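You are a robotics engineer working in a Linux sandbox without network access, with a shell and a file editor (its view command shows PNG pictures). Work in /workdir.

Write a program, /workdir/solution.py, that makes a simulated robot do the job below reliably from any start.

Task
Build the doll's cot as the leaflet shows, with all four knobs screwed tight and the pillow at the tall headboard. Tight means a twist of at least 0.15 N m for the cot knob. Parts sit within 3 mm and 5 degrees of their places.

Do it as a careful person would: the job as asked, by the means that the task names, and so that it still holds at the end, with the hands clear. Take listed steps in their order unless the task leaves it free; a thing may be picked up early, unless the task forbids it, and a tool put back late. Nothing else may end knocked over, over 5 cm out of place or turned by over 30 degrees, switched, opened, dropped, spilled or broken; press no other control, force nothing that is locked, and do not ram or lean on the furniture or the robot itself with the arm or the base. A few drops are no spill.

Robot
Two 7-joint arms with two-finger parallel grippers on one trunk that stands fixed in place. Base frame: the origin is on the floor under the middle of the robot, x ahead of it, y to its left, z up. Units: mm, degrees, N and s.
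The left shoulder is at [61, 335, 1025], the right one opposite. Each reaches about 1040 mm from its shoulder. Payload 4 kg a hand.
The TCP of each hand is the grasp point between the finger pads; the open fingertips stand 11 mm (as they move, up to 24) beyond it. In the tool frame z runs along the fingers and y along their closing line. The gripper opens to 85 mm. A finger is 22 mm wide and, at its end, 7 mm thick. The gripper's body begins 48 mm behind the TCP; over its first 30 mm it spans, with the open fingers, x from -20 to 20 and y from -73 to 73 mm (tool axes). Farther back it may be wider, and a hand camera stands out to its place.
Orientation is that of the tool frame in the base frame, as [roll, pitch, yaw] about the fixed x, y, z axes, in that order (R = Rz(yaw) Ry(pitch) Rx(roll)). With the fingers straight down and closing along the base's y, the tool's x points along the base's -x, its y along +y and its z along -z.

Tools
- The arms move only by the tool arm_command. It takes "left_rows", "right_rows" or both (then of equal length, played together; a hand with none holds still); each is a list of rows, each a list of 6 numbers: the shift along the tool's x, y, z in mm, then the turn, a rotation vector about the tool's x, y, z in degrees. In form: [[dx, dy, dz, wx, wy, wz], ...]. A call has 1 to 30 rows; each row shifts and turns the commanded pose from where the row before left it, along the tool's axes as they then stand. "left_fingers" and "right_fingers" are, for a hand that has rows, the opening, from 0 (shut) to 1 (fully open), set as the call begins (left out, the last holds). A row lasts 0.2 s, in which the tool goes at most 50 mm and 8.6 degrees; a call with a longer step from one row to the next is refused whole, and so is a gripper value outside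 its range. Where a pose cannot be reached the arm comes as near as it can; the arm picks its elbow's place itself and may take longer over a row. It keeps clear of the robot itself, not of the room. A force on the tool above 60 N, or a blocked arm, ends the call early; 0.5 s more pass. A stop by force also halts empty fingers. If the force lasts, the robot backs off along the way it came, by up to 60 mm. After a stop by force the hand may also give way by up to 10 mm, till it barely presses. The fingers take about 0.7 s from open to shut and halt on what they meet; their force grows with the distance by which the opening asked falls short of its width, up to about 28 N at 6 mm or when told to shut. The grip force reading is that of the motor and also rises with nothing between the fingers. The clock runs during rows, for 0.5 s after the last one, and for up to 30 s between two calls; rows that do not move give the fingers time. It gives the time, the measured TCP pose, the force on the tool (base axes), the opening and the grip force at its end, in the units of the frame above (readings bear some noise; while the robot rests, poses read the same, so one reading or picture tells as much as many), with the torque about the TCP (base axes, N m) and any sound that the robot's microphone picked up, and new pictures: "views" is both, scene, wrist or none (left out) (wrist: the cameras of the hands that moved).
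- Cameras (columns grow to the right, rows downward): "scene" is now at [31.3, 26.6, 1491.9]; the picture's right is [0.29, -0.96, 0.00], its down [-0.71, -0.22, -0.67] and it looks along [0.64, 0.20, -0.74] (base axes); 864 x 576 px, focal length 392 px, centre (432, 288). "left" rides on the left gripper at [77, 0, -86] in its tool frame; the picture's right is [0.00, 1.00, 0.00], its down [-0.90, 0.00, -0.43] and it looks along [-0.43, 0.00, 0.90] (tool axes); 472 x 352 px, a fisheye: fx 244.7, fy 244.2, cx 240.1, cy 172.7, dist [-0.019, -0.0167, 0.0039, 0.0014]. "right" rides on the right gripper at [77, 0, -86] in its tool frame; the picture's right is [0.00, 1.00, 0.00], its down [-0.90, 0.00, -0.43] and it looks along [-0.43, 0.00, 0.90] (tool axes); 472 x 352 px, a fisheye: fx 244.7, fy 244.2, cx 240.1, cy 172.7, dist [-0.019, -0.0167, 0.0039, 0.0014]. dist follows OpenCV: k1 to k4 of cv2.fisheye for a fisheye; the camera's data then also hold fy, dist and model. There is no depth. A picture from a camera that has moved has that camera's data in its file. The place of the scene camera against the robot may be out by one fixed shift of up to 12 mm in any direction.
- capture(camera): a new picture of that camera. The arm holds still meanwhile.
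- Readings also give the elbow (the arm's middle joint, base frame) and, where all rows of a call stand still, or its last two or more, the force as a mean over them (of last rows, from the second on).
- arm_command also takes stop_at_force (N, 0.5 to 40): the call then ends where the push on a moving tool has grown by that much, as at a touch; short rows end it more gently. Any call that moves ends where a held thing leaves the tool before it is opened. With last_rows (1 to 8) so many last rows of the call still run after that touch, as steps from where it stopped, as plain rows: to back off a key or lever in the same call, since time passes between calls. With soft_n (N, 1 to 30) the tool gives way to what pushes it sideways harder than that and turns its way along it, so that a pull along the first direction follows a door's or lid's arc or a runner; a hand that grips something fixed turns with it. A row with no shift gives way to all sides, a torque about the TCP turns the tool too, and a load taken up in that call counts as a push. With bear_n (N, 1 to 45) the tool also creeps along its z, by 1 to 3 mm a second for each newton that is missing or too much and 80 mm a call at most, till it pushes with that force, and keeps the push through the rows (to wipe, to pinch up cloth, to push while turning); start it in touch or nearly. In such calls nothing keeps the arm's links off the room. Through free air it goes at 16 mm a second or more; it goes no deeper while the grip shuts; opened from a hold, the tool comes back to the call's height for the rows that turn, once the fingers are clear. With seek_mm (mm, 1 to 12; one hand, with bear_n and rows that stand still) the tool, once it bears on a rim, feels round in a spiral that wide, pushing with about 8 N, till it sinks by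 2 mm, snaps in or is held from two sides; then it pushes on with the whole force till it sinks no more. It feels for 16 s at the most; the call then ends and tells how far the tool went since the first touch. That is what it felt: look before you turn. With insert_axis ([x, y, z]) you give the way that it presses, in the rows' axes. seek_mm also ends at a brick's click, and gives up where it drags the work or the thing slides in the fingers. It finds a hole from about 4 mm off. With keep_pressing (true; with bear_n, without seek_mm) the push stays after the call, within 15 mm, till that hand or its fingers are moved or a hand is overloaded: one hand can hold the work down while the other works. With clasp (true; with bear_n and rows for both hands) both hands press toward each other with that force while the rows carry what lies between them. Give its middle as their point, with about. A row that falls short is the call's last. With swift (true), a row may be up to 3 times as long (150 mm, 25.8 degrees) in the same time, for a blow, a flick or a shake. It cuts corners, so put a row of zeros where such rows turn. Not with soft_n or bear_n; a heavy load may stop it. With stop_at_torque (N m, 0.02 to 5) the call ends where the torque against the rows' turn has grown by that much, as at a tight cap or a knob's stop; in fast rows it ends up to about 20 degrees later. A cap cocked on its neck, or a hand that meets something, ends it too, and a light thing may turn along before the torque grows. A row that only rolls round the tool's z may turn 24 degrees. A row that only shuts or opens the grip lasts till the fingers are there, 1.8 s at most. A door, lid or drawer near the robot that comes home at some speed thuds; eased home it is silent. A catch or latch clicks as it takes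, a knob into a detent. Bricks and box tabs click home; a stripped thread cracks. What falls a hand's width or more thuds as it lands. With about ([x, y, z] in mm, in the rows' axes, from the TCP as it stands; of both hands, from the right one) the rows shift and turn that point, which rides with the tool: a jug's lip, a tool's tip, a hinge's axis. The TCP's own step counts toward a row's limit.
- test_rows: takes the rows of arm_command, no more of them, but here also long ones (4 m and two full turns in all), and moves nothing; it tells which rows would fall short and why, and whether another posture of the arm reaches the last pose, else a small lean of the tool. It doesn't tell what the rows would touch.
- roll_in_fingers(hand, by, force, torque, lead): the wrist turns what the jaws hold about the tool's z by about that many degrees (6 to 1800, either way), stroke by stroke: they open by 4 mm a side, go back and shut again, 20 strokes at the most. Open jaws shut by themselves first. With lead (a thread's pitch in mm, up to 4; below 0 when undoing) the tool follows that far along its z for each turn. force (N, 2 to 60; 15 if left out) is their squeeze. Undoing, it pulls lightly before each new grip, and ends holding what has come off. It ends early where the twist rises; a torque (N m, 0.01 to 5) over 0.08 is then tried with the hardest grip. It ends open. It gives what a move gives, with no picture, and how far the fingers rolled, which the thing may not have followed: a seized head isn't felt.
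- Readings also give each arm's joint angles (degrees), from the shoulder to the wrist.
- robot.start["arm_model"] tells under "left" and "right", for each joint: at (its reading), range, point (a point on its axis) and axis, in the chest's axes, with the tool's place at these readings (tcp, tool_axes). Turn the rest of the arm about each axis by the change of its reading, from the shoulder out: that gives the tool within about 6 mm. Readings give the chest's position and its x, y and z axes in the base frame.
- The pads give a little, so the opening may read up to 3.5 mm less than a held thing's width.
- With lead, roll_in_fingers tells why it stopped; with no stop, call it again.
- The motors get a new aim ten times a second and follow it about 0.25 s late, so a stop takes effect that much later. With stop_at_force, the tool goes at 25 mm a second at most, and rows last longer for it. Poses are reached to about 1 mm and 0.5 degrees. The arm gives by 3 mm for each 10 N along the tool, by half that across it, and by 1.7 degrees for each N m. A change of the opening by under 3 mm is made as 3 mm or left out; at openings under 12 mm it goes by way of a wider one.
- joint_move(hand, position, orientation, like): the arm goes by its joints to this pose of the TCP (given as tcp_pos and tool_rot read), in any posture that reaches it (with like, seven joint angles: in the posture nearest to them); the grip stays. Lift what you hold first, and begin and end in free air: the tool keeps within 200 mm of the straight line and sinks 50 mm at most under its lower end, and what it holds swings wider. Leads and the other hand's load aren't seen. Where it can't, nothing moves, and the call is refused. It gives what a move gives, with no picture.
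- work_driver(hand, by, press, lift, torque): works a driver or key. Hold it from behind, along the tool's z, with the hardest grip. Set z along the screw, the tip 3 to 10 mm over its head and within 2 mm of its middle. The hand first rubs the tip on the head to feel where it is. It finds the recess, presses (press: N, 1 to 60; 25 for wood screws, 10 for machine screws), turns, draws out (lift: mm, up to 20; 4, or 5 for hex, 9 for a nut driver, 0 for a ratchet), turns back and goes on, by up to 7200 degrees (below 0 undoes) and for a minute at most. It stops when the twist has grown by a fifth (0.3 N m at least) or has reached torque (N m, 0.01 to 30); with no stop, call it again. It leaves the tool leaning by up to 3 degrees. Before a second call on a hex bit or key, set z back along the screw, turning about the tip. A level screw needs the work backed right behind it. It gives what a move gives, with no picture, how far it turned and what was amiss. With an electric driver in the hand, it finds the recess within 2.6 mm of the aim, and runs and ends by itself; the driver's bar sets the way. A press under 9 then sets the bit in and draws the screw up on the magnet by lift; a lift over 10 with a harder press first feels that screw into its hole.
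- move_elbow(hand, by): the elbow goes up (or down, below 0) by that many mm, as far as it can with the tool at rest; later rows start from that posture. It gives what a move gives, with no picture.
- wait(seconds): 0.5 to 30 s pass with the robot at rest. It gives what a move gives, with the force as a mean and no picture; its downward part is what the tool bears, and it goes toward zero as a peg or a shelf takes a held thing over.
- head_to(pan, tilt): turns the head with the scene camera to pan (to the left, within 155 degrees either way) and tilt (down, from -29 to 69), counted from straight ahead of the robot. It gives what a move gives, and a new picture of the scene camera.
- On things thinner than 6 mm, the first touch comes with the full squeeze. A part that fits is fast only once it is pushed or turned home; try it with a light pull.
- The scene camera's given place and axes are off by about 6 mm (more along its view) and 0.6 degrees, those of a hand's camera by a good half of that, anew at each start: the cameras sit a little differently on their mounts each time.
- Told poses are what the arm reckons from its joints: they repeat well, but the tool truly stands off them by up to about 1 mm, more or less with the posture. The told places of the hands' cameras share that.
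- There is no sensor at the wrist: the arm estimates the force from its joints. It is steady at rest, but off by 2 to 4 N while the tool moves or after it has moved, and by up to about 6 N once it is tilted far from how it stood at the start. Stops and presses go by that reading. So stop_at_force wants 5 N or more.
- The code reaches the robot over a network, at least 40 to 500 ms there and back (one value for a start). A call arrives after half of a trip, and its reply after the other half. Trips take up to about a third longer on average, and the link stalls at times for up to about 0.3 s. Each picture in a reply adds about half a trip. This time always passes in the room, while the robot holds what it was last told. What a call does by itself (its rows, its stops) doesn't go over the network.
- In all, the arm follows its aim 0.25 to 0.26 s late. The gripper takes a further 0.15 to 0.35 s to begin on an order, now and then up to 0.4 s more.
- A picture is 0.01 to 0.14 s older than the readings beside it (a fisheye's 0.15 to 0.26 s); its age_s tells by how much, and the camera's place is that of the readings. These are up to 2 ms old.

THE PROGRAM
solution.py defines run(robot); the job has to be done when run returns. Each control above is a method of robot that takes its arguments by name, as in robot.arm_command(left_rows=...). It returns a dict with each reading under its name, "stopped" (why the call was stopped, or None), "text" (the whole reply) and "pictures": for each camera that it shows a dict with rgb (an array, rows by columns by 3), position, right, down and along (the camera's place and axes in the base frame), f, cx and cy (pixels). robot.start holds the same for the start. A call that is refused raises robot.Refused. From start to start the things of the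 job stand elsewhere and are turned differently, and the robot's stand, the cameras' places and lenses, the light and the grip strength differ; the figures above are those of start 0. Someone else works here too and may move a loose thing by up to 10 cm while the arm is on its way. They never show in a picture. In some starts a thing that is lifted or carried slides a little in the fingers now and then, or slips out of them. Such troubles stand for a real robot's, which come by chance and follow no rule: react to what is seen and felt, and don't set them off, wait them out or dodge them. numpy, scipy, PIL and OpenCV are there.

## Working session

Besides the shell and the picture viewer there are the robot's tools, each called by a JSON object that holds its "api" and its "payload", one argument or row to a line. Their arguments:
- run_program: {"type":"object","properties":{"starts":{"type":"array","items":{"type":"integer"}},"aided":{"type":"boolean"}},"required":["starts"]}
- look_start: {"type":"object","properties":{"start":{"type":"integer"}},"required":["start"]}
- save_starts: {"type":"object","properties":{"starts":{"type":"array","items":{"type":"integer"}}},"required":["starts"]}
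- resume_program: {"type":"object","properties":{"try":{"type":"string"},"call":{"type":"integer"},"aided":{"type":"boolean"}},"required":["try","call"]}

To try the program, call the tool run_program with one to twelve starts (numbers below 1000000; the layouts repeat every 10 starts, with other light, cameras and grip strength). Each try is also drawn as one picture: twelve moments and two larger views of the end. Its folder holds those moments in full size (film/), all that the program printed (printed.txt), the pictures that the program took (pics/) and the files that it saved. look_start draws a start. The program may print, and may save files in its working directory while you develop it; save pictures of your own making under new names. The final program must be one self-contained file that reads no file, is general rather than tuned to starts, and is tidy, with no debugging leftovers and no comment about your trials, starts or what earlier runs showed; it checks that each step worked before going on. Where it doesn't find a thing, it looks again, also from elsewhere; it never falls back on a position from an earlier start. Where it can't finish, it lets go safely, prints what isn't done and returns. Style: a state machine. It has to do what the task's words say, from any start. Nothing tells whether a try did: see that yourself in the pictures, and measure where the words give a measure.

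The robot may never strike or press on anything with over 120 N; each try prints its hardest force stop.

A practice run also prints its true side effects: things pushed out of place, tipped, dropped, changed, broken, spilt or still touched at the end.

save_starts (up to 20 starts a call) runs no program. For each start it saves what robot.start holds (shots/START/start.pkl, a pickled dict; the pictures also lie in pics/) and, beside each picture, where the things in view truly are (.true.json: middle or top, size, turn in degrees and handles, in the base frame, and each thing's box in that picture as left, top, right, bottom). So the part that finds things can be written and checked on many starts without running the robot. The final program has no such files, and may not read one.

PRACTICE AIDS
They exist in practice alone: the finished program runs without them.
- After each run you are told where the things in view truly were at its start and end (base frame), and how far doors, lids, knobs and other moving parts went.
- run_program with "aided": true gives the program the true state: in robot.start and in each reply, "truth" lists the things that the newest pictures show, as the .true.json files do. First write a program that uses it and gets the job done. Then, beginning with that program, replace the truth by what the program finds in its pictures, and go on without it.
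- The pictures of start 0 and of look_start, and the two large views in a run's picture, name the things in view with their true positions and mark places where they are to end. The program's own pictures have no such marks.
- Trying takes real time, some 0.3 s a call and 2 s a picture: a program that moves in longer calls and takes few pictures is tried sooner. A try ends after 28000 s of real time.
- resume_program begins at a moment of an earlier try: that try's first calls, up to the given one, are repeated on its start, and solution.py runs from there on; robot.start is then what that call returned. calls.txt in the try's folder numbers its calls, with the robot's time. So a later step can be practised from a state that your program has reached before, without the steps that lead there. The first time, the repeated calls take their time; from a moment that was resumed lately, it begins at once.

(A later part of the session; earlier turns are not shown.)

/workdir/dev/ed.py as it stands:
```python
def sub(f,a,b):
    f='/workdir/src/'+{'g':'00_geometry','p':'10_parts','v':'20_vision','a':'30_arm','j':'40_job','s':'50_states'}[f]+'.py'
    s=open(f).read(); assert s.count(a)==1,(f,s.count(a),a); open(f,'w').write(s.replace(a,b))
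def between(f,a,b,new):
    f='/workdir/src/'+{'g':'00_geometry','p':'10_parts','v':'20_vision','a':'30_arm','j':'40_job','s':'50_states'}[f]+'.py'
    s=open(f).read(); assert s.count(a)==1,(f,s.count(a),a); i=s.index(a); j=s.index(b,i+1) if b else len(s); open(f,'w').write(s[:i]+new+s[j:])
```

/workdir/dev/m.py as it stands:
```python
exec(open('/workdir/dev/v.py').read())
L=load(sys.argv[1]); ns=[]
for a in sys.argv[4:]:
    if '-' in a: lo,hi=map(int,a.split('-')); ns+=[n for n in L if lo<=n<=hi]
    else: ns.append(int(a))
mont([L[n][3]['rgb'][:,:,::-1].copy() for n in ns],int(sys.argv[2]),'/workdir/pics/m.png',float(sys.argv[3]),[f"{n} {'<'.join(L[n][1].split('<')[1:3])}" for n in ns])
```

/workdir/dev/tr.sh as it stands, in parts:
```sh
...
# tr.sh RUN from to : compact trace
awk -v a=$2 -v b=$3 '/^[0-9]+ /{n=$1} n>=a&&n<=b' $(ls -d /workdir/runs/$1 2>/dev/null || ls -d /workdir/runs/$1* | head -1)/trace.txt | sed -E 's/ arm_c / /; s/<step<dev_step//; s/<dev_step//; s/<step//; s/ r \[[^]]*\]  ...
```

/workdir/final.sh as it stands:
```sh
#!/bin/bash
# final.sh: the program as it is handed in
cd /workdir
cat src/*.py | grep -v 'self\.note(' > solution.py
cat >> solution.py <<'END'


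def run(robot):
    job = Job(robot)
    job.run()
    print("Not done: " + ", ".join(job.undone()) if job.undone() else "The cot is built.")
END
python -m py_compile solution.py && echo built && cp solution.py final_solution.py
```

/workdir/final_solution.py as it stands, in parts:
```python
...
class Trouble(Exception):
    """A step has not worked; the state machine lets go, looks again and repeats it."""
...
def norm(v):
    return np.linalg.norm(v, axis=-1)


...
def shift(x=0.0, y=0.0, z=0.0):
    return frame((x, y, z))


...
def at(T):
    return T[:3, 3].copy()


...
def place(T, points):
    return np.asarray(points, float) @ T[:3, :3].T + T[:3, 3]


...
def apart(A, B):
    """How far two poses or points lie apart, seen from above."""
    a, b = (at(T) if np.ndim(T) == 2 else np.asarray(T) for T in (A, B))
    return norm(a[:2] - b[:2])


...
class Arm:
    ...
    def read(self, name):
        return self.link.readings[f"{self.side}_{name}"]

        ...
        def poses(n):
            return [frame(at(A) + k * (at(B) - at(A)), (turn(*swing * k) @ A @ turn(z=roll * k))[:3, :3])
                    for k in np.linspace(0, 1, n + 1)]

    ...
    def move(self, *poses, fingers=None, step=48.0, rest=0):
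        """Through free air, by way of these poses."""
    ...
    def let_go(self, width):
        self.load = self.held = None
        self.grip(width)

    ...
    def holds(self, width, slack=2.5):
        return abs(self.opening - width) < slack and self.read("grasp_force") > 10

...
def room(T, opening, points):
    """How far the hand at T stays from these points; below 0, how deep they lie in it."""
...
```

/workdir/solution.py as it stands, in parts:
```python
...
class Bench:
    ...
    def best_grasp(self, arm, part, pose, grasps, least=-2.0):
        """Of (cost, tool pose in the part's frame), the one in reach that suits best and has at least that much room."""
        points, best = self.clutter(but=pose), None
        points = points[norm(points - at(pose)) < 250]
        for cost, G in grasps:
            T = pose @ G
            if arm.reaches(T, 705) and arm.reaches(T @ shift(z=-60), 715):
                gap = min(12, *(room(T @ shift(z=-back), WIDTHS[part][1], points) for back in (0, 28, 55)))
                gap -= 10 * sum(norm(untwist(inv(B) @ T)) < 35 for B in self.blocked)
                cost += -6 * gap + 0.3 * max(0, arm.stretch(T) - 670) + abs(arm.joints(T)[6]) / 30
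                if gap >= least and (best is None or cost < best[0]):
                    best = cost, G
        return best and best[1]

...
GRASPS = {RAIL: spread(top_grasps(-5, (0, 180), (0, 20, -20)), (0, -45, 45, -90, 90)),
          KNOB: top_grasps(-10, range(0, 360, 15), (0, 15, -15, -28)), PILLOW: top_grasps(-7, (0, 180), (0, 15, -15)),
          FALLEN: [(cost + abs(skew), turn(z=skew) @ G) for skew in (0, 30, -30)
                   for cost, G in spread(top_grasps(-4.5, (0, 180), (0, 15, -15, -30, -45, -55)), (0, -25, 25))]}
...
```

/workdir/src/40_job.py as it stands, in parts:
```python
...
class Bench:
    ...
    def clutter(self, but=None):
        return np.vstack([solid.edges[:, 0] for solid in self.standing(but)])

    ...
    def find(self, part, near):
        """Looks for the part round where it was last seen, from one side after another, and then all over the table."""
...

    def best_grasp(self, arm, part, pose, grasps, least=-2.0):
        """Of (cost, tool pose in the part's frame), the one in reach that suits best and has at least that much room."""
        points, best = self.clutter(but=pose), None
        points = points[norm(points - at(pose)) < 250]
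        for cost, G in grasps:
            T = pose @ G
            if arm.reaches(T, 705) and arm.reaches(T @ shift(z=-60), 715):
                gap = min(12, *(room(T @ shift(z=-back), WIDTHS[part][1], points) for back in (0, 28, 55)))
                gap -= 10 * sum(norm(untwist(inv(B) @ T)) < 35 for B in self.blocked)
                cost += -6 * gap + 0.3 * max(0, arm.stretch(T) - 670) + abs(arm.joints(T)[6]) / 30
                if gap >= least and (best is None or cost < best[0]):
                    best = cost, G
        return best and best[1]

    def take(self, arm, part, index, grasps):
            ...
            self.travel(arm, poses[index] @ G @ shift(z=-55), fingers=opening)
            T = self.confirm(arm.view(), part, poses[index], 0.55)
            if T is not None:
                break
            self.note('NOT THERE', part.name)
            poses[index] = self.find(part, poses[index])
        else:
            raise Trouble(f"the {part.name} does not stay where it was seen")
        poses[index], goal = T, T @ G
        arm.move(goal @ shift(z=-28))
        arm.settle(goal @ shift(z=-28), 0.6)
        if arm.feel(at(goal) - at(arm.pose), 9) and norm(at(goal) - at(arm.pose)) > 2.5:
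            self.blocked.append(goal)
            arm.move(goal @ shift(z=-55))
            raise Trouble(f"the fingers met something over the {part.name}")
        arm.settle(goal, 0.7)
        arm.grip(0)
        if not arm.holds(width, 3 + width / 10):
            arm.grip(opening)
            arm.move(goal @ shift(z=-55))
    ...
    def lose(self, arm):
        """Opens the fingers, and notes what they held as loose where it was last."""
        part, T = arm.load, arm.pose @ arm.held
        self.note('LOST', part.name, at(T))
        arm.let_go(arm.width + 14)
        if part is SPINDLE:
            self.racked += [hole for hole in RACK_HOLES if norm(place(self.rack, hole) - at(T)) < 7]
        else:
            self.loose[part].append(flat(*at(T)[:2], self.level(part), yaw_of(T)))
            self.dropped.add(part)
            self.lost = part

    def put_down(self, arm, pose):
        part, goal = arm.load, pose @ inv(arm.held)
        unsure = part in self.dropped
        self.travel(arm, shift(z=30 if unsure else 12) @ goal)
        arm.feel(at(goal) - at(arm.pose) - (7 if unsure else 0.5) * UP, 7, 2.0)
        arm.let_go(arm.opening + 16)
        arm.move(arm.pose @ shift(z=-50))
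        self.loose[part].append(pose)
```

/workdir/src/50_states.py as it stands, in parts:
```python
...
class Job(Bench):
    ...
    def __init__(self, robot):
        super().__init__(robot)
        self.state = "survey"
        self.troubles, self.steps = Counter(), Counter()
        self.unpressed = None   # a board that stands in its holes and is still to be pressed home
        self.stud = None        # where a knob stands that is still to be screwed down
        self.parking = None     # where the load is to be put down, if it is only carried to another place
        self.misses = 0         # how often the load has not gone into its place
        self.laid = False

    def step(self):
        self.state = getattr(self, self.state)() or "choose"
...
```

```bash
cd /workdir && sed -n '727,830p;1049,1100p' runs/053_start92/trace.txt | grep -v "fit cot\|recover\|truth" | sed -E 's/ arm_c / /; s/<step<dev_step//; s/<dev_step//; s/<step//; s/ M \[[^]]*\]//; s/(left|right)_//g; s/ j \[[^]]*\]//' | cut -c1-200; sed -n '727,830p' runs/053_start92/trace.txt | grep truth | grep -o "rail([^ ]*" | uniq | head
```

```text
408 689.1 l slide<feel<lower<plug<set_spindle {'stop_at_force': 8} p [554.3, 333.5, 854.8] r [180.0, -0.2, 91.0] F [0.3, -0.6, 2.9] op 11.9 42.0 stopped in row 13 (left hand): the force on the tool ch
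  ## high [0.1 0.2 0.1] [0.3, -0.6, 2.9]
409 690.4 l grip<let_go<set_spindle {'fingers': 0.3058823529411765} p [554.4, 333.5, 854.7] r [180.0, -0.2, 91.0] F [0.6, -0.6, 2.6] op 26.3 0.0  
410 691.4 l move<set_spindle  p [553.5, 333.9, 904.9] r [179.9, -0.3, 91.0] F [-0.4, -0.6, 1.3] op 26.3 0.0  
  ## == fetch_rail
411 692.3 l move<travel<look<<genexpr><find<tilt_of<fetch  p [554.1, 334.1, 936.3] r [179.9, -0.3, 91.0] F [-0.5, -0.4, 0.7] op 26.3 0.0  
412 695.5 l move<travel<look<<genexpr><find<tilt_of<fetch {'fingers': 1.0} p [511.0, 723.9, 1055.3] r [-177.1, -3.7, -0.3] F [-0.4, -0.4, 0.9] op 85.3 0.1  
413 696.4 l view<look<<genexpr><find<tilt_of<fetch<fetch_rail {'views': 'wrist'} p [511.0, 723.6, 1055.3] r [-177.1, -3.7, -0.3] F [-0.4, -0.3, 0.7] op 85.3 0.0  
     fit rail s=1.00 at [536.63 741.74 748.28] yaw 90.14 d [0.28 0.34 0.   0.   0.   0.14]
     fit rail s=1.00 at [567.45 742.34 748.28] yaw 91.90 d [ 0.88 -0.48  0.    0.    0.    1.9 ]
414 698.6 l move<travel<look<tilt_of<fetch<fetch_rail  p [582.4, 721.1, 942.9] r [-174.0, -8.1, -0.8] F [-0.8, -0.8, 0.7] op 85.3 0.0  
415 699.5 l view<look<tilt_of<fetch<fetch_rail {'views': 'wrist'} p [582.4, 721.1, 943.3] r [-174.0, -8.2, -0.8] F [-0.7, -0.9, 0.7] op 85.3 0.0  
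416 701.7 l move<travel<look<tilt_of<fetch<fetch_rail  p [449.5, 814.4, 947.5] r [-176.1, -3.0, -0.3] F [0.1, -0.4, 0.8] op 85.3 0.1  
417 702.6 l view<look<tilt_of<fetch<fetch_rail {'views': 'wrist'} p [449.8, 814.4, 947.9] r [-176.0, -3.0, -0.3] F [0.1, -0.5, 0.7] op 85.3 0.0  
418 704.9 l move<travel<look<tilt_of<fetch<fetch_rail  p [462.2, 655.2, 950.8] r [179.8, 0.0, 0.2] F [0.2, -0.4, 0.8] op 85.3 0.1  
419 705.7 l view<look<tilt_of<fetch<fetch_rail {'views': 'wrist'} p [462.3, 655.2, 950.9] r [179.8, 0.0, 0.2] F [0.2, -0.3, 0.8] op 85.3 0.0  
420 706.6 l move<travel<take<fetch<fetch_rail  p [462.3, 655.2, 950.9] r [179.8, 0.0, 0.2] F [0.2, -0.3, 0.7] op 85.3 0.0  
421 710.4 l move<travel<take<fetch<fetch_rail {'fingers': 0.32941176470588235} p [536.9, 741.2, 821.8] r [180.0, -0.1, 90.2] F [1.1, -0.7, 1.0] op 28.1 0.2  
422 711.2 l view<take<fetch<fetch_rail {'views': 'wrist'} p [536.9, 741.4, 822.2] r [180.0, -0.1, 90.2] F [1.1, -0.7, 1.2] op 28.1 0.1  
     fit rail s=0.99 at [536.5  741.59 748.28] yaw -89.87 d [ 0.15 -0.13  0.    0.    0.   -0.01]
423 712.3 l move<take<fetch<fetch_rail  p [536.5, 742.1, 794.5] r [180.0, -0.1, 90.2] F [-0.3, -0.4, 1.1] op 28.1 0.1  
424 714.3 l slide<feel<take<fetch<fetch_rail {'stop_at_force': 9} p [536.9, 741.8, 772.2] r [179.5, -0.4, 90.2] F [-0.5, -1.7, 9.3] op 28.1 0.0  
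425 715.2 l slide<feel<take<fetch<fetch_rail  p [536.1, 740.5, 772.5] r [179.9, -0.1, 90.2] F [0.5, -0.8, 1.5] op 28.1 0.1  
426 716.2 l move<take<fetch<fetch_rail  p [536.4, 742.5, 820.8] r [-180.0, -0.1, 90.2] F [-0.5, -1.4, 0.9] op 28.1 0.0  
  ## trouble fetch_rail Trouble('the fingers met something over the rail')
  ## == fetch_rail
436 733.2 l move<travel<look<<genexpr><find<tilt_of<fetch  p [617.3, 265.8, 1067.8] r [179.8, 0.1, -0.1] F [-0.1, 0.2, 1.3] op 42.1 0.0  
437 736.3 l move<travel<look<<genexpr><find<tilt_of<fetch {'fingers': 1.0} p [508.2, 724.2, 1057.7] r [-176.7, -3.8, -0.1] F [0.8, -1.4, 0.9] op 85.0 0.0  
438 737.1 l view<look<<genexpr><find<tilt_of<fetch<fetch_rail {'views': 'wrist'} p [508.2, 723.9, 1057.7] r [-176.7, -3.8, -0.1] F [0.7, -1.4, 0.9] op 85.0 0.0  
     fit rail s=1.00 at [537.18 741.77 748.28] yaw 90.02 d [ 0.17 -0.68  0.    0.    0.    0.02]
     fit rail s=1.00 at [567.97 742.09 748.28] yaw 91.84 d [0.49 0.54 0.   0.   0.   1.84]
439 739.3 l move<travel<look<tilt_of<fetch<fetch_rail  p [582.8, 721.1, 942.9] r [-174.2, -8.0, -0.7] F [0.7, -1.3, 1.9] op 85.0 0.0  
440 740.1 l view<look<tilt_of<fetch<fetch_rail {'views': 'wrist'} p [582.8, 721.0, 943.2] r [-174.2, -8.0, -0.7] F [0.6, -1.3, 1.9] op 85.0 0.0  
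441 742.5 l move<travel<look<tilt_of<fetch<fetch_rail  p [449.8, 814.4, 948.4] r [-176.0, -3.2, 0.0] F [-0.1, -0.6, 1.3] op 85.0 0.0  
442 743.3 l view<look<tilt_of<fetch<fetch_rail {'views': 'wrist'} p [449.8, 814.4, 948.4] r [-176.0, -3.2, 0.0] F [-0.3, -0.6, 1.3] op 85.0 0.0  
443 745.5 l move<travel<look<tilt_of<fetch<fetch_rail  p [461.7, 655.4, 950.5] r [-180.0, -0.1, -0.1] F [-1.8, -0.4, 0.3] op 85.0 0.1  
444 746.4 l view<look<tilt_of<fetch<fetch_rail {'views': 'wrist'} p [461.6, 655.1, 950.4] r [-180.0, -0.1, -0.1] F [-1.7, -0.4, 0.3] op 85.0 0.0  
445 747.3 l move<travel<take<fetch<fetch_rail  p [461.7, 655.1, 950.4] r [-180.0, -0.1, -0.1] F [-1.7, -0.4, 0.3] op 85.0 0.1  
446 750.9 l move<travel<take<fetch<fetch_rail {'fingers': 0.32941176470588235} p [537.4, 741.3, 821.3] r [179.8, -0.1, -90.0] F [0.3, -1.8, 0.6] op 28.4 0.2  
447 751.8 l view<take<fetch<fetch_rail {'views': 'wrist'} p [537.4, 740.9, 821.6] r [179.9, -0.2, -90.0] F [0.3, -2.0, 0.3] op 28.4 0.1  
     fit rail s=1.00 at [537.09 740.6  748.28] yaw -89.93 d [ 1.17 -0.09  0.    0.    0.    0.05]
448 752.9 l move<take<fetch<fetch_rail  p [536.3, 741.2, 794.5] r [180.0, -0.1, -90.0] F [0.2, 0.0, 0.5] op 28.4 0.0  
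449 753.9 l move<settle<take<fetch<fetch_rail  p [537.9, 740.4, 794.8] r [180.0, 0.0, -90.0] F [0.2, 0.4, 0.5] op 28.4 0.0  
450 754.9 l move<settle<take<fetch<fetch_rail  p [536.4, 741.3, 794.6] r [180.0, -0.1, -90.0] F [0.5, 0.3, 0.4] op 28.4 0.1  
451 755.9 l move<settle<take<fetch<fetch_rail  p [536.8, 740.1, 794.5] r [180.0, -0.1, -90.0] F [-0.2, 0.0, 0.0] op 28.4 0.0  
452 757.0 l move<settle<take<fetch<fetch_rail  p [537.7, 740.1, 794.8] r [179.9, 0.4, -90.0] F [-0.7, 0.0, -0.6] op 28.4 0.1  
453 758.0 l move<settle<take<fetch<fetch_rail  p [536.5, 741.1, 794.7] r [180.0, -0.1, -90.0] F [-0.1, -1.5, 0.2] op 28.4 0.0  
454 760.0 l slide<feel<take<fetch<fetch_rail {'stop_at_force': 9} p [538.7, 740.7, 772.5] r [-179.6, 0.0, -90.0] F [-1.0, -1.1, 8.7] op 28.4 0.1  
455 760.8 l slide<feel<take<fetch<fetch_rail  p [537.5, 740.7, 772.6] r [-179.9, -0.1, -90.0] F [0.1, -0.4, 1.4] op 28.4 0.0  
456 761.9 l move<take<fetch<fetch_rail  p [537.1, 740.0, 821.7] r [180.0, -0.1, -90.0] F [0.2, -0.5, 0.3] op 28.4 0.0  
  ## trouble fetch_rail Trouble('the fingers met something over the rail')
  ## == fetch_rail
577 964.7 l move<travel<look<<genexpr><find<tilt_of<fetch  p [618.2, 267.2, 1068.8] r [180.0, 0.0, 0.0] F [0.8, -1.0, 1.0] op 42.1 0.2  
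578 967.8 l move<travel<look<<genexpr><find<tilt_of<fetch {'fingers': 1.0} p [508.8, 722.7, 1056.2] r [-176.8, -3.8, -0.2] F [-0.5, -0.9, 0.7] op 85.3 0.1  
579 968.6 l view<look<<genexpr><find<tilt_of<fetch<fetch_rail {'views': 'wrist'} p [508.8, 722.8, 1056.4] r [-176.8, -3.8, -0.2] F [-0.7, -1.0, 0.7] op 85.3 0.1  
     fit rail s=1.00 at [536.79 741.97 748.28] yaw 90.15 d [1.13 0.2  0.   0.   0.   0.15]
     fit rail s=1.00 at [570.58 743.21 748.28] yaw 91.60 d [ 0.4  0.4  0.   0.   0.  -1.4]
580 970.9 l move<travel<look<tilt_of<fetch<fetch_rail  p [582.6, 721.2, 943.2] r [-174.3, -7.9, -0.4] F [0.2, -0.1, 1.5] op 85.3 0.0  
581 971.7 l view<look<tilt_of<fetch<fetch_rail {'views': 'wrist'} p [582.5, 721.2, 943.6] r [-174.3, -8.0, -0.4] F [0.3, -0.1, 1.5] op 85.3 0.2  
582 974.0 l move<travel<look<tilt_of<fetch<fetch_rail  p [449.8, 815.1, 948.0] r [-175.8, -3.3, -0.4] F [0.2, -0.9, 1.2] op 85.3 0.1  
583 974.8 l view<look<tilt_of<fetch<fetch_rail {'views': 'wrist'} p [449.9, 815.0, 947.8] r [-175.8, -3.3, -0.4] F [0.3, -0.8, 1.3] op 85.3 0.1  
584 977.1 l move<travel<look<tilt_of<fetch<fetch_rail  p [461.9, 655.7, 950.8] r [179.8, -0.2, -0.2] F [0.0, -0.5, 1.7] op 85.3 0.1  
585 977.9 l view<look<tilt_of<fetch<fetch_rail {'views': 'wrist'} p [461.9, 655.8, 950.6] r [179.7, -0.2, -0.2] F [0.0, -0.4, 1.7] op 85.3 0.0  
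586 979.8 l move<travel<look<carry<ferry<fetch<fetch_rail  p [491.0, 690.2, 1017.4] r [-170.3, -11.0, -1.6] F [-0.3, -0.8, 2.0] op 85.3 0.1  
587 980.7 l view<look<carry<ferry<fetch<fetch_rail {'views': 'wrist'} p [491.1, 690.1, 1017.3] r [-170.3, -11.0, -1.6] F [-0.3, -0.8, 1.9] op 85.3 0.0  
588 981.6 l move<travel<take<carry<ferry<fetch<fetch_rail  p [491.1, 690.1, 1017.2] r [-170.3, -11.0, -1.6] F [-0.3, -0.8, 2.0] op 85.3 0.0  
589 985.4 l move<travel<take<carry<ferry<fetch<fetch_rail {'fingers': 0.32941176470588235} p [538.1, 652.4, 821.1] r [180.0, 0.0, 90.0] F [-0.7, -1.1, 0.6] op 28.4 0.0  
590 986.3 l view<take<carry<ferry<fetch<fetch_rail {'views': 'wrist'} p [538.2, 652.3, 821.5] r [180.0, 0.0, 90.0] F [-0.9, -1.2, 0.7] op 28.4 0.0  
     fit rail s=0.98 at [536.51 741.4  748.28] yaw -89.91 d [ 0.56 -0.28  0.    0.    0.   -0.05]
591 987.2 l move<take<carry<ferry<fetch<fetch_rail  p [536.9, 652.3, 795.6] r [179.8, -0.2, 90.0] F [-0.5, -1.3, 1.9] op 28.4 0.1  
592 988.2 l move<settle<take<carry<ferry<fetch<fetch_rail  p [536.8, 651.0, 794.2] r [179.8, -0.2, 90.0] F [0.1, -1.3, 1.7] op 28.4 0.2  
593 989.3 l move<settle<take<carry<ferry<fetch<fetch_rail  p [536.9, 651.0, 794.4] r [179.8, -0.2, 90.0] F [0.0, -1.3, 1.8] op 28.4 0.1  
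594 990.3 l move<settle<take<carry<ferry<fetch<fetch_rail  p [536.5, 651.3, 794.8] r [-179.9, 0.3, 90.3] F [0.5, -1.3, 1.3] op 28.4 0.1  
595 992.5 l slide<feel<take<carry<ferry<fetch<fetch_rail {'stop_at_force': 9} p [536.6, 651.3, 766.9] r [-179.9, 0.3, 90.3] F [-0.7, -0.5, 0.7] op 28.4 0.1  
596 993.8 l grip<take<carry<ferry<fetch<fetch_rail {'fingers': 0.0} p [536.6, 651.3, 766.9] r [-179.9, 0.2, 90.3] F [-0.8, -0.6, 1.2] op 15.8 41.3  
597 994.8 l move<lift<take<carry<ferry<fetch<fetch_rail  p [535.5, 651.0, 795.1] r [-179.9, 0.3, 90.3] F [1.0, -1.7, 1.2] op 15.8 42.3  
598 996.8 l move<lift<take<carry<ferry<fetch<fetch_rail  p [538.0, 650.9, 937.9] r [-179.9, 0.3, 90.3] F [-0.8, -0.9, 1.6] op 15.8 41.9  
  ## == park
599 998.7 l move<travel<put_down<park  p [529.3, 647.9, 797.0] r [-179.9, 0.3, 90.3] F [-0.1, -1.9, 1.2] op 15.8 41.6  
600 1003.1 l slide<feel<put_down<park {'stop_at_force': 7} p [530.2, 648.2, 767.9] r [-179.9, -0.2, 90.3] F [0.7, -0.9, 3.2] op 15.8 41.7 stopped in row 19 (left hand): the force on the tool changed b
601 1004.3 l grip<let_go<put_down<park {'fingers': 0.37411764705882355} p [529.6, 647.8, 767.1] r [-179.9, -0.2, 90.3] F [0.4, -0.4, 1.1] op 31.7 0.1  
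602 1005.5 l move<put_down<park  p [530.0, 647.5, 817.4] r [-180.0, -0.2, 90.3] F [0.9, 0.4, 1.7] op 31.7 0.1  
  ## == fetch_rail
603 1007.5 l move<travel<look<<genexpr><find<tilt_of<fetch  p [530.0, 648.3, 935.1] r [-179.9, 0.2, 90.3] F [0.0, -0.7, 1.3] op 31.7 0.1  
604 1011.5 l move<travel<look<<genexpr><find<tilt_of<fetch {'fingers': 1.0} p [534.4, 706.4, 1053.8] r [-173.4, -7.6, -0.9] F [0.5, -1.2, 0.5] op 85.3 0.1  
605 1012.3 l view<look<<genexpr><find<tilt_of<fetch<fetch_rail {'views': 'wrist'} p [534.3, 706.6, 1053.7] r [-173.4, -7.6, -0.9] F [0.5, -1.1, 0.5] op 85.3 0.2  
     fit rail s=1.00 at [529.3  738.74 748.28] yaw 90.40 d [-0.72 -0.33  0.    0.    0.    0.4 ]
     fit rail s=1.00 at [570.73 743.34 748.28] yaw 91.54 d [-0.11  0.25  0.    0.    0.   -1.46]
606 1014.5 l move<travel<look<tilt_of<fetch<fetch_rail  p [616.1, 723.1, 943.8] r [-174.3, -8.2, -0.7] F [0.5, -0.9, 1.4] op 85.3 0.1  
607 1015.4 l view<look<tilt_of<fetch<fetch_rail {'views': 'wrist'} p [616.1, 723.0, 943.3] r [-174.3, -8.2, -0.7] F [0.6, -0.9, 1.2] op 85.3 0.0  
608 1017.6 l move<travel<look<tilt_of<fetch<fetch_rail  p [483.7, 817.8, 947.9] r [-176.6, -3.5, -0.5] F [0.8, -0.8, 1.5] op 85.3 0.0  
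609 1018.5 l view<look<tilt_of<fetch<fetch_rail {'views': 'wrist'} p [483.7, 817.0, 948.0] r [-176.6, -3.5, -0.6] F [0.9, -0.8, 1.3] op 85.3 0.1  
610 1020.8 l move<travel<look<tilt_of<fetch<fetch_rail  p [496.3, 657.1, 949.5] r [-179.8, -0.1, 0.3] F [-0.3, -1.2, 1.7] op 85.3 0.0  
611 1021.6 l view<look<tilt_of<fetch<fetch_rail {'views': 'wrist'} p [496.4, 657.4, 949.3] r [-179.8, -0.1, 0.2] F [-0.3, -1.2, 1.7] op 85.3 0.1  
612 1022.5 l move<travel<take<fetch<fetch_rail  p [496.4, 657.4, 949.4] r [-179.8, -0.1, 0.2] F [-0.3, -1.2, 1.7] op 85.3 0.1  
613 1026.3 l move<travel<take<fetch<fetch_rail {'fingers': 0.32941176470588235} p [571.0, 742.5, 821.0] r [-179.9, 0.3, 91.4] F [0.2, -0.3, 2.1] op 27.7 0.0  
614 1027.1 l view<take<fetch<fetch_rail {'views': 'wrist'} p [571.0, 742.7, 821.5] r [180.0, 0.3, 91.4] F [0.3, -0.4, 2.4] op 27.7 0.0  
     fit rail s=0.99 at [570.41 743.06 748.28] yaw -88.50 d [ 0.27 -0.32  0.    0.    0.   -0.05]
615 1028.2 l move<take<fetch<fetch_rail  p [570.1, 743.1, 794.6] r [-179.8, -0.2, 91.4] F [0.3, -2.4, 2.3] op 27.7 0.0  
616 1030.2 l slide<feel<take<fetch<fetch_rail {'stop_at_force': 9} p [570.8, 743.6, 766.7] r [-179.9, -0.2, 91.4] F [0.3, -1.4, 2.2] op 27.7 0.0  
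617 1031.7 l grip<take<fetch<fetch_rail {'fingers': 0.0} p [570.9, 743.7, 767.0] r [-179.9, -0.2, 91.4] F [0.6, -1.2, 2.9] op 15.8 41.6  
618 1032.9 l move<lift<take<fetch<fetch_rail  p [570.6, 743.5, 794.9] r [-179.9, -0.2, 91.4] F [0.7, -2.1, 1.6] op 15.8 42.2  
619 1034.3 l move<lift<take<fetch<fetch_rail  p [570.4, 743.3, 939.0] r [-179.8, -0.2, 91.4] F [-0.4, -1.3, 0.9] op 15.8 41.2  
rail(567,742,747)@92.0/180
rail(537,741,747)@90.0/0
rail(567,742,747)@92.0/180
rail(537,741,747)@90.0/0
rail(567,742,747)@92.0/180
rail(537,741,747)@90.0/0
rail(567,742,747)@92.0/180
rail(537,741,747)@90.0/0
rail(567,742,747)@92.0/180
rail(537,741,747)@90.0/0
```

```bash
cd /workdir && python dev/m.py 053_start102 2 1.5 296 366 368 370 && cp pics/m.png pics/m102.png
```

```text
(no output)
```

View /workdir/pics/m102.png

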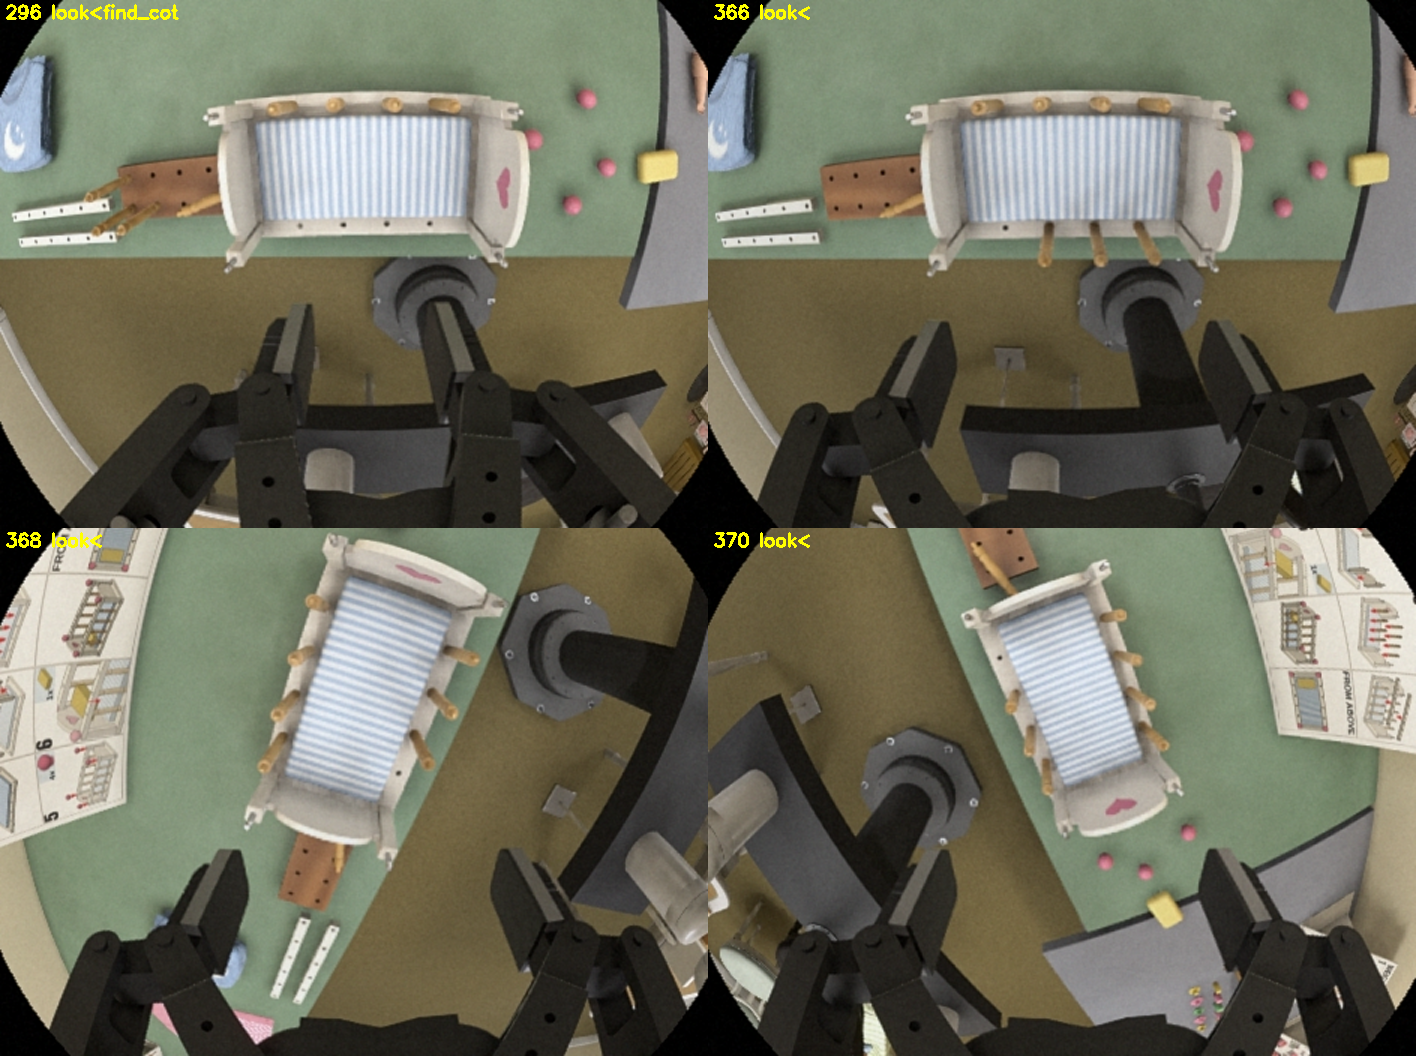

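```bash
cd /workdir && f() { grep -v "fit cot\|recover  p\|<recover" | sed -E 's/ arm_c / /; s/<step<dev_step//; s/<dev_step//; s/<step//; s/ M \[[^]]*\]//; s/(left|right)_//g; s/ j \[[^]]*\]//; s/(base|head|foot|spin|pill|knob)\([^ ]* ?//g' | cut -c1-170; }; sed -n '712,800p' runs/053_start100/trace.txt | f; echo; sed -n '96,112p' runs/053_start97/trace.txt | f; echo; sed -n '140,226p' runs/053_start92/trace.txt | f | grep -v "move<" 
```

```text
388 642.0 l slide<feel<lower<plug<set_rail {'stop_at_force': 8} p [687.4, 265.4, 883.2] r [-179.9, 0.5, 90.7] F [-0.4, 0.5, 4.2] op 16.0 26.7 stopped in row 13 (left hand
  ## high [-0.2 -0.8  0.1] [-0.4, 0.5, 4.2]
389 643.3 l grip<let_go<set_rail {'fingers': 0.3764705882352941} p [687.3, 265.4, 883.1] r [-179.9, 0.5, 90.7] F [-0.2, 0.4, 2.5] op 32.0 0.0  
390 644.5 l move<set_rail  p [687.0, 265.1, 932.8] r [-179.9, 0.5, 90.8] F [0.1, 0.0, 0.8] op 32.0 0.1  
  ## == fetch_rail
391 645.2 l move<travel<take<fetch<fetch_rail  p [686.9, 264.9, 935.8] r [-179.9, 0.5, 90.7] F [-0.4, -0.5, 0.5] op 32.0 0.0  
392 649.6 l move<travel<take<fetch<fetch_rail {'fingers': 0.32941176470588235} p [585.5, 742.2, 823.3] r [-179.9, -0.3, 90.0] F [0.2, 0.2, 1.1] op 27.9 0.0  
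393 651.1 l view<take<fetch<fetch_rail {'views': 'wrist'} p [585.4, 741.9, 822.1] r [-179.9, -0.2, 90.0] F [0.5, 0.5, 1.0] op 27.9 0.1  
     truth rail(687,265,864)@91.0/0 rail(586,741,747)@-90.0/0 
     fit rail s=1.00 at [585.63 742.47 747.73] yaw -90.14 d [-0.53 -0.14  0.    0.    0.   -0.14]
394 652.1 l move<take<fetch<fetch_rail  p [585.4, 742.6, 794.2] r [179.9, 0.2, 90.0] F [0.1, 0.4, 1.1] op 27.9 0.1  
395 654.1 l slide<feel<take<fetch<fetch_rail {'stop_at_force': 9} p [585.8, 742.6, 766.3] r [179.9, 0.2, 90.0] F [-0.3, 0.8, 1.5] op 27.9 0.0  
396 655.4 l grip<take<fetch<fetch_rail {'fingers': 0.0} p [585.8, 742.6, 766.4] r [179.9, 0.2, 90.0] F [-0.2, 0.7, 1.5] op 0.0 21.3  
397 656.8 l grip<take<fetch<fetch_rail {'fingers': 0.32941176470588235} p [585.8, 742.6, 766.4] r [179.9, 0.2, 90.0] F [-0.5, 0.9, 1.4] op 27.9 0.0  
398 657.8 l move<take<fetch<fetch_rail  p [585.6, 742.6, 821.7] r [179.9, 0.1, 90.0] F [0.4, -1.3, 0.3] op 27.9 0.1  
  ## trouble fetch_rail Trouble('the rail is not between the fingers')
  ## == recover
399 659.1 l recover  p [585.6, 742.3, 821.4] r [179.9, 0.2, 90.0] F [0.3, -1.0, 0.8] op 27.9 0.2  
402 662.7 r recover  p [439.9, -329.9, 1080.2] r [-180.0, 0.1, -0.1] F [-0.3, -1.5, 1.0] op 0.0 21.8  
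     truth rail(687,265,864)@91.0/0 rail(635,820,747)@-90.0/0 
  ## == fetch_rail
408 674.2 l move<travel<take<fetch<fetch_rail  p [617.0, 264.2, 1066.6] r [-179.8, 0.2, -0.1] F [-1.6, -0.1, 1.2] op 42.0 0.1  
409 678.5 l move<travel<take<fetch<fetch_rail {'fingers': 0.32941176470588235} p [587.4, 743.0, 821.5] r [180.0, 0.2, 89.9] F [-1.5, 0.2, 0.3] op 27.9 0.0  
410 679.3 l view<take<fetch<fetch_rail {'views': 'wrist'} p [587.2, 743.0, 821.3] r [-179.9, 0.2, 89.9] F [-1.5, 0.3, 0.5] op 27.9 0.0  
     truth rail(687,265,864)@91.0/0 rail(635,820,747)@-90.0/0 
     fit rail s=0.00 at [585.63 742.47 747.73] yaw -90.14 d [0. 0. 0. 0. 0. 0.]
  ## NOT THERE rail
411 681.3 l move<travel<look<<genexpr><find<take<fetch  p [585.6, 742.5, 934.5] r [179.9, 0.0, 89.9] F [0.4, 0.9, 0.4] op 27.9 0.0  
412 684.5 l move<travel<look<<genexpr><find<take<fetch {'fingers': 1.0} p [537.5, 707.6, 1053.0] r [-173.6, -7.9, -0.9] F [0.1, -0.4, 1.1] op 85.2 0.1  
413 685.2 l view<look<<genexpr><find<take<fetch<fetch_rail {'views': 'wrist'} p [537.6, 707.7, 1052.9] r [-173.6, -7.8, -0.8] F [0.2, -0.5, 1.0] op 85.2 0.1  
     truth rail(687,265,864)@91.0/0 rail(635,820,747)@-90.0/0 
     fit rail s=1.00 at [635.52 820.95 747.73] yaw 90.19 d [-1.52  0.12  0.    0.    0.    0.19]
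     fit rail s=0.51 at [635.34 675.09 747.73] yaw 89.68 d [-9.37  0.29  0.    0.    0.   -0.32]
  ## trouble fetch_rail Trouble("the rail is out of the left hand's reach")
  ## == recover
414 686.8 l recover  p [537.6, 707.7, 1053.0] r [-173.6, -7.9, -0.8] F [0.2, -0.5, 1.1] op 85.2 0.0  
416 688.9 r recover  p [439.9, -330.0, 1080.2] r [-180.0, 0.1, -0.1] F [0.3, -0.6, 1.5] op 14.0 0.0  
     truth rail(687,265,864)@91.0/0 rail(635,820,747)@-90.0/0 
  ## == fetch_rail
421 700.7 l move<travel<look<carry<ferry<fetch<fetch_rail  p [490.6, 690.9, 1016.9] r [-170.4, -11.4, -1.7] F [-0.9, 0.0, 1.5] op 85.2 0.0  
422 701.5 l view<look<carry<ferry<fetch<fetch_rail {'views': 'wrist'} p [490.4, 691.0, 1016.7] r [-170.4, -11.4, -1.8] F [-1.2, 0.3, 1.5] op 85.2 0.1  
     truth rail(687,265,864)@91.0/0 rail(635,820,747)@-90.0/0 
423 702.3 l move<travel<take<carry<ferry<fetch<fetch_rail  p [490.4, 691.0, 1016.7] r [-170.4, -11.4, -1.8] F [-1.3, 0.3, 1.6] op 85.2 0.1  
424 706.7 l move<travel<take<carry<ferry<fetch<fetch_rail {'fingers': 0.32941176470588235} p [636.4, 794.3, 821.5] r [-179.9, -20.3, 90.1] F [-1.0, 0.3, 1.4] op 27.9 0.1 
425 708.2 l view<take<carry<ferry<fetch<fetch_rail {'views': 'wrist'} p [636.4, 794.2, 820.4] r [-179.9, -20.3, 90.1] F [-0.8, 0.0, 0.7] op 27.9 0.0  

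  ## == clear_way
26 72.7 r joint swing<home<look<carry<ferry<clear_way  p [440.0, -330.3, 1080.1] r [179.9, 0.0, -0.1] F [0.5, 0.1, 1.4] op 85.1 0.0  
27 75.3 l move<travel<look<carry<ferry<clear_way  p [491.8, 695.2, 1017.1] r [-170.1, -11.3, -2.2] F [-0.3, 0.2, 0.3] op 85.1 0.2  
28 76.3 l view<look<carry<ferry<clear_way {'views': 'wrist'} p [491.9, 695.1, 1017.5] r [-170.0, -11.4, -2.2] F [-0.4, 0.3, 0.3] op 85.1 0.1  
     truth rail(535,215,747)@-89.0/0 rail(577,261,747)@-93.0/0 
29 77.4 l move<travel<take<carry<ferry<clear_way  p [491.9, 695.1, 1017.4] r [-170.0, -11.4, -2.2] F [-0.4, 0.3, 0.3] op 85.1 0.0  
30 81.4 l move<travel<take<carry<ferry<clear_way {'fingers': 0.32941176470588235} p [578.7, 261.3, 820.6] r [-180.0, 0.2, -93.4] F [0.1, -0.4, 1.3] op 28.5 0.0  
31 82.4 l view<take<carry<ferry<clear_way {'views': 'wrist'} p [578.6, 261.8, 820.9] r [-179.9, 0.2, -93.3] F [-0.1, 0.0, 0.9] op 28.5 0.0  
     truth rail(535,215,747)@-89.0/0 rail(577,261,747)@-93.0/0 
     fit rail s=1.00 at [577.36 260.6  747.63] yaw 86.64 d [-1.36  0.18  0.    0.    0.    0.03]
32 83.5 l move<take<carry<ferry<clear_way  p [578.0, 260.9, 794.2] r [179.6, 0.0, -93.4] F [0.0, 0.6, 0.3] op 28.5 0.0  
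33 84.7 l move<settle<take<carry<ferry<clear_way  p [577.2, 261.0, 793.5] r [-179.7, -0.3, -93.4] F [0.1, -0.2, 1.2] op 28.5 0.1  
34 85.9 l move<settle<take<carry<ferry<clear_way  p [577.3, 260.5, 793.7] r [-180.0, 0.2, -93.4] F [-0.5, 0.0, 0.7] op 28.5 0.0  
35 88.1 l slide<feel<take<carry<ferry<clear_way {'stop_at_force': 9} p [578.4, 260.5, 778.8] r [-179.8, 0.2, -93.3] F [-1.3, -0.7, 1.9] op 28.5 0.2 stopped in row 7 (left
36 89.2 l move<take<carry<ferry<clear_way  p [576.2, 261.3, 820.7] r [179.7, 0.0, -93.3] F [-0.4, -0.4, 0.9] op 28.5 0.0  
  ## trouble clear_way Trouble('the fingers met something over the rail')
  ## == recover

48 107.8 l view<look<carry<ferry<clear_way {'views': 'wrist'} p [493.7, 695.2, 1016.5] r [-170.3, -11.6, -2.3] F [0.6, -0.9, 1.4] op 85.0 0.0  
     truth rail(564,210,747)@-98.0/0 rail(537,741,747)@90.0/0 
51 113.4 l view<take<carry<ferry<clear_way {'views': 'wrist'} p [564.9, 215.0, 819.6] r [-180.0, 0.1, -98.1] F [0.0, 0.0, 0.5] op 28.4 0.1  
     truth rail(564,210,747)@-98.0/0 rail(537,741,747)@90.0/0 
     fit rail s=0.99 at [564.1  208.66 748.28] yaw 81.64 d [-5.56 -1.19  0.    0.    0.   -0.08]
53 116.7 l slide<feel<take<carry<ferry<clear_way {'stop_at_force': 9} p [564.4, 209.1, 766.7] r [-180.0, 0.1, -98.1] F [-0.1, 0.3, -0.7] op 28.4 0.0  
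54 118.1 l grip<take<carry<ferry<clear_way {'fingers': 0.0} p [564.3, 209.1, 766.8] r [179.9, 0.1, -98.1] F [0.0, 0.3, -0.4] op 15.8 42.0  
  ## trouble clear_way Trouble('the left hand was stopped: stopped in row 1 (left hand): the held thing left the tool; the commanded pose is now the measured one')
  ## == recover
57 121.2 l recover  p [564.4, 208.9, 791.9] r [179.9, 0.1, -98.1] F [0.4, -0.7, 0.8] op 0.0 33.7  
  ## LOST rail [564.3  208.45 773.38]
     truth rail(579,207,748)@-99.0/90 rail(537,741,747)@90.0/0 
62 126.5 r recover  p [439.9, -330.2, 1079.9] r [-179.9, -0.1, 0.0] F [-1.4, 1.1, 0.1] op 85.3 0.0  
     truth rail(579,207,748)@-99.0/90 rail(537,741,747)@90.0/0 
     truth rail(579,207,748)@-99.0/90 rail(537,741,747)@90.0/0 
     fit rail s=1.00 at [578.4  207.91 748.28] yaw 80.96 d [-0.52 -0.18  0.    0.    0.   -0.04]
     fit rail s=0.53 at [664.3  253.88 748.28] yaw 85.98 d [ 1.32  2.07  0.    0.    0.   -1.02]
  ## == clear_way
72 144.5 l view<look<carry<ferry<clear_way {'views': 'wrist'} p [489.3, 693.6, 1018.0] r [-169.9, -11.3, -1.8] F [2.3, 0.1, 1.0] op 85.3 0.0  
     truth rail(579,207,748)@-99.0/90 rail(537,741,747)@90.0/0 
75 150.0 l view<take<carry<ferry<clear_way {'views': 'wrist'} p [579.2, 207.7, 822.7] r [-180.0, -0.2, -98.9] F [0.7, -1.0, 0.5] op 27.7 0.1  
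     truth rail(579,207,748)@-99.0/90 rail(537,741,747)@90.0/0 
     fit rail s=1.00 at [578.9  207.08 748.28] yaw 80.95 d [-0.74 -0.62  0.    0.    0.   -0.01]
77 153.2 l slide<feel<take<carry<ferry<clear_way {'stop_at_force': 9} p [578.5, 207.3, 767.3] r [179.9, -0.2, -98.9] F [0.6, 0.2, 0.0] op 27.7 0.1  
78 154.4 l grip<take<carry<ferry<clear_way {'fingers': 0.0} p [578.5, 207.4, 767.6] r [179.9, -0.2, -98.9] F [0.6, 0.2, 0.2] op 14.8 42.0  
  ## == park
82 164.6 l slide<feel<put_down<park {'stop_at_force': 7} p [585.3, 741.7, 794.0] r [179.8, -0.4, 89.8] F [0.4, 0.0, 1.9] op 0.0 33.9 stopped in row 4 (left hand): the hel
83 166.1 l grip<let_go<put_down<park {'fingers': 0.18823529411764706} p [585.1, 742.1, 793.9] r [179.8, -0.4, 89.8] F [0.3, 0.0, 1.8] op 15.8 0.0  
86 171.8 l view<look<find_cot<park {'views': 'wrist'} p [672.9, 261.3, 1063.6] r [178.9, -10.1, 0.2] F [1.7, 0.2, -0.7] op 15.8 0.1  
```

```bash
cd /workdir && cp -r src old/src_ctx11b && cd dev && python - <<'E'
exec(open('ed.py').read())
sub('j','''if norm(place(self.rack, hole) - at(T)) < 7]''','''if apart(place(self.rack, hole), T) < 12]''')
sub('j','''        """Opens the fingers, and notes what they held as loose where it was last."""''',
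'''        """Opens the fingers, and notes what they held as loose where it was last; a spindle may be back in its hole."""''')
sub('j','''        arm.let_go(arm.opening + 16)
        arm.move(arm.pose @ shift(z=-50))
        self.loose[part].append(pose)''','''        if not arm.holds(arm.width, 3):
            raise Trouble(f"the {part.name} has left the fingers")
        arm.let_go(arm.opening + 16)
        arm.move(arm.pose @ shift(z=-50))
        self.loose[part].append(pose)''')
sub('s','''        self.parking = None
        if not self.boards:
''','''        self.parking = None
        if part in self.dropped:
            self.loose[part][-1] = self.find(part, self.loose[part][-1])
        if not self.boards:
''')
sub('j','grasps, least=-2.0):','grasps, least=-5.0):')
sub('j','''        poses[index], goal = T, T @ G
        arm.move(goal @ shift(z=-28))
''','''        poses[index], goal = T, T @ G
        opening = max(width + 6, opening + 2 * min(0.0, room(goal, opening, self.clutter(but=T))))
        arm.move(goal @ shift(z=-28), fingers=opening)
''')
E
cd ..; grep -n "best_grasp" src/*.py; sed -n '/def take/,/def lift/p' src/40_job.py; for r in runs/052_* runs/053_*; do grep -h "put_down<park" $r/trace.txt | grep "feel" | sed -E 's/.* op ([0-9.]+) ([0-9.]+) .*/\1 \2/' | tr '\n' ';'; done
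```

```text
src/40_job.py:226:    def best_grasp(self, arm, part, pose, grasps, least=-5.0):
src/40_job.py:245:            G = self.best_grasp(arm, part, poses[index], grasps)
src/50_states.py:225:        grasp = self.best_grasp(self.right, part, self.loose[part][index], GRASPS[part])
src/50_states.py:238:        if self.best_grasp(arm, part, self.loose[part][index], grasps, 3) is None:
src/50_states.py:254:            faults += part is KNOB and part in self.dropped and self.best_grasp(self.left, part, pose, RIGHTING[part], 5) is None
    def take(self, arm, part, index, grasps):
        """Takes a loose part off the table, after a last look from close by."""
        poses, (width, opening) = self.loose[part], WIDTHS[part]
        for _ in range(4):
            self.home(self.other(arm))
            G = self.best_grasp(arm, part, poses[index], grasps)
            if G is None:
                raise Trouble(f"the {part.name} is out of the {arm.side} hand's reach")
            self.travel(arm, poses[index] @ G @ shift(z=-55), fingers=opening)
            T = self.confirm(arm.view(), part, poses[index], 0.55)
            if T is not None:
                break
            self.note('NOT THERE', part.name)
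            poses[index] = self.find(part, poses[index])
        else:
            raise Trouble(f"the {part.name} does not stay where it was seen")
        poses[index], goal = T, T @ G
        opening = max(width + 6, opening + 2 * min(0.0, room(goal, opening, self.clutter(but=T))))
        arm.move(goal @ shift(z=-28), fingers=opening)
        arm.settle(goal @ shift(z=-28), 0.6)
        if arm.feel(at(goal) - at(arm.pose), 9) and norm(at(goal) - at(arm.pose)) > 2.5:
            self.blocked.append(goal)
            arm.move(goal @ shift(z=-55))
            raise Trouble(f"the fingers met something over the {part.name}")
        arm.settle(goal, 0.7)
        arm.grip(0)
        if not arm.holds(width, 3 + width / 10):
            arm.grip(opening)
            arm.move(goal @ shift(z=-55))
            raise Trouble(f"the {part.name} is not between the fingers")
        poses.pop(index)
        self.blocked.clear()
        arm.hold(part, inv(arm.pose) @ T)
        arm.held[1, 3] = inv(G)[1, 3]
        self.lift(arm)

    def lift(self, arm):
15.9 39.3;15.9 38.8;24.8 38.6;24.4 38.7;24.4 38.8;16.1 34.9;16.1 34.9;16.0 40.6;16.0 40.7;44.1 41.2;15.9 39.5;15.9 39.9;24.9 39.7;44.1 39.8;16.0 28.7;16.0 28.8;25.0 28.4;24.6 29.0;15.8 32.1;15.8 31.8;16.0 27.7;16.0 28.1;24.3 27.6;24.7 28.0;15.8 24.5;15.8 25.3;24.8 24.7;24.4 24.6;16.0 23.6;16.0 23.7;24.4 23.6;24.9 23.7;16.0 25.6;16.0 25.6;23.9 25.7;23.9 26.1;24.5 25.8;24.8 26.4;24.8 26.1;23.9 25.6;15.9 21.1;15.9 21.3;24.9 20.4;24.1 20.5;24.4 20.9;16.1 23.6;16.1 23.4;16.0 27.0;16.0 27.1;16.0 27.4;16.0 43.8;16.0 43.7;44.0 43.3;16.0 41.6;16.0 41.8;15.9 28.7;15.9 28.9;15.9 29.1;44.0 29.0;15.8 42.1;0.0 33.9;15.8 41.7;24.8 41.5;43.9 41.6;16.0 44.9;16.0 45.2;24.8 44.5;24.4 44.3;16.0 25.6;16.0 25.6;15.9 26.0;15.9 25.5;24.4 26.3;24.8 25.1;16.0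 27.6;16.0 27.7;24.8 27.3;24.8 27.4;16.0 23.8;16.0 23.4;24.3 24.2;24.7 23.6;16.1 37.4;16.1 38.0;23.9 37.8;23.9 37.6;16.0 39.7;16.0 39.8;
```

```bash
cd /workdir/dev && python - <<'E'
exec(open('ed.py').read())
sub('j','cost += -6 * gap + 0.3','cost += 500 * (gap < -2) - 6 * gap + 0.3')
sub('s','self.loose[part][index], GRASPS[part])\n        self.carry','self.loose[part][index], GRASPS[part], -2)\n        self.carry')
E
cd .. && ./final.sh && python dev/unused.py; cp solution.py old/final_054.py; grep -n "note(\|import pickle\|open(" solution.py; awk 'length>140' solution.py | wc -l
```

```text
built
local outline eye
0
```

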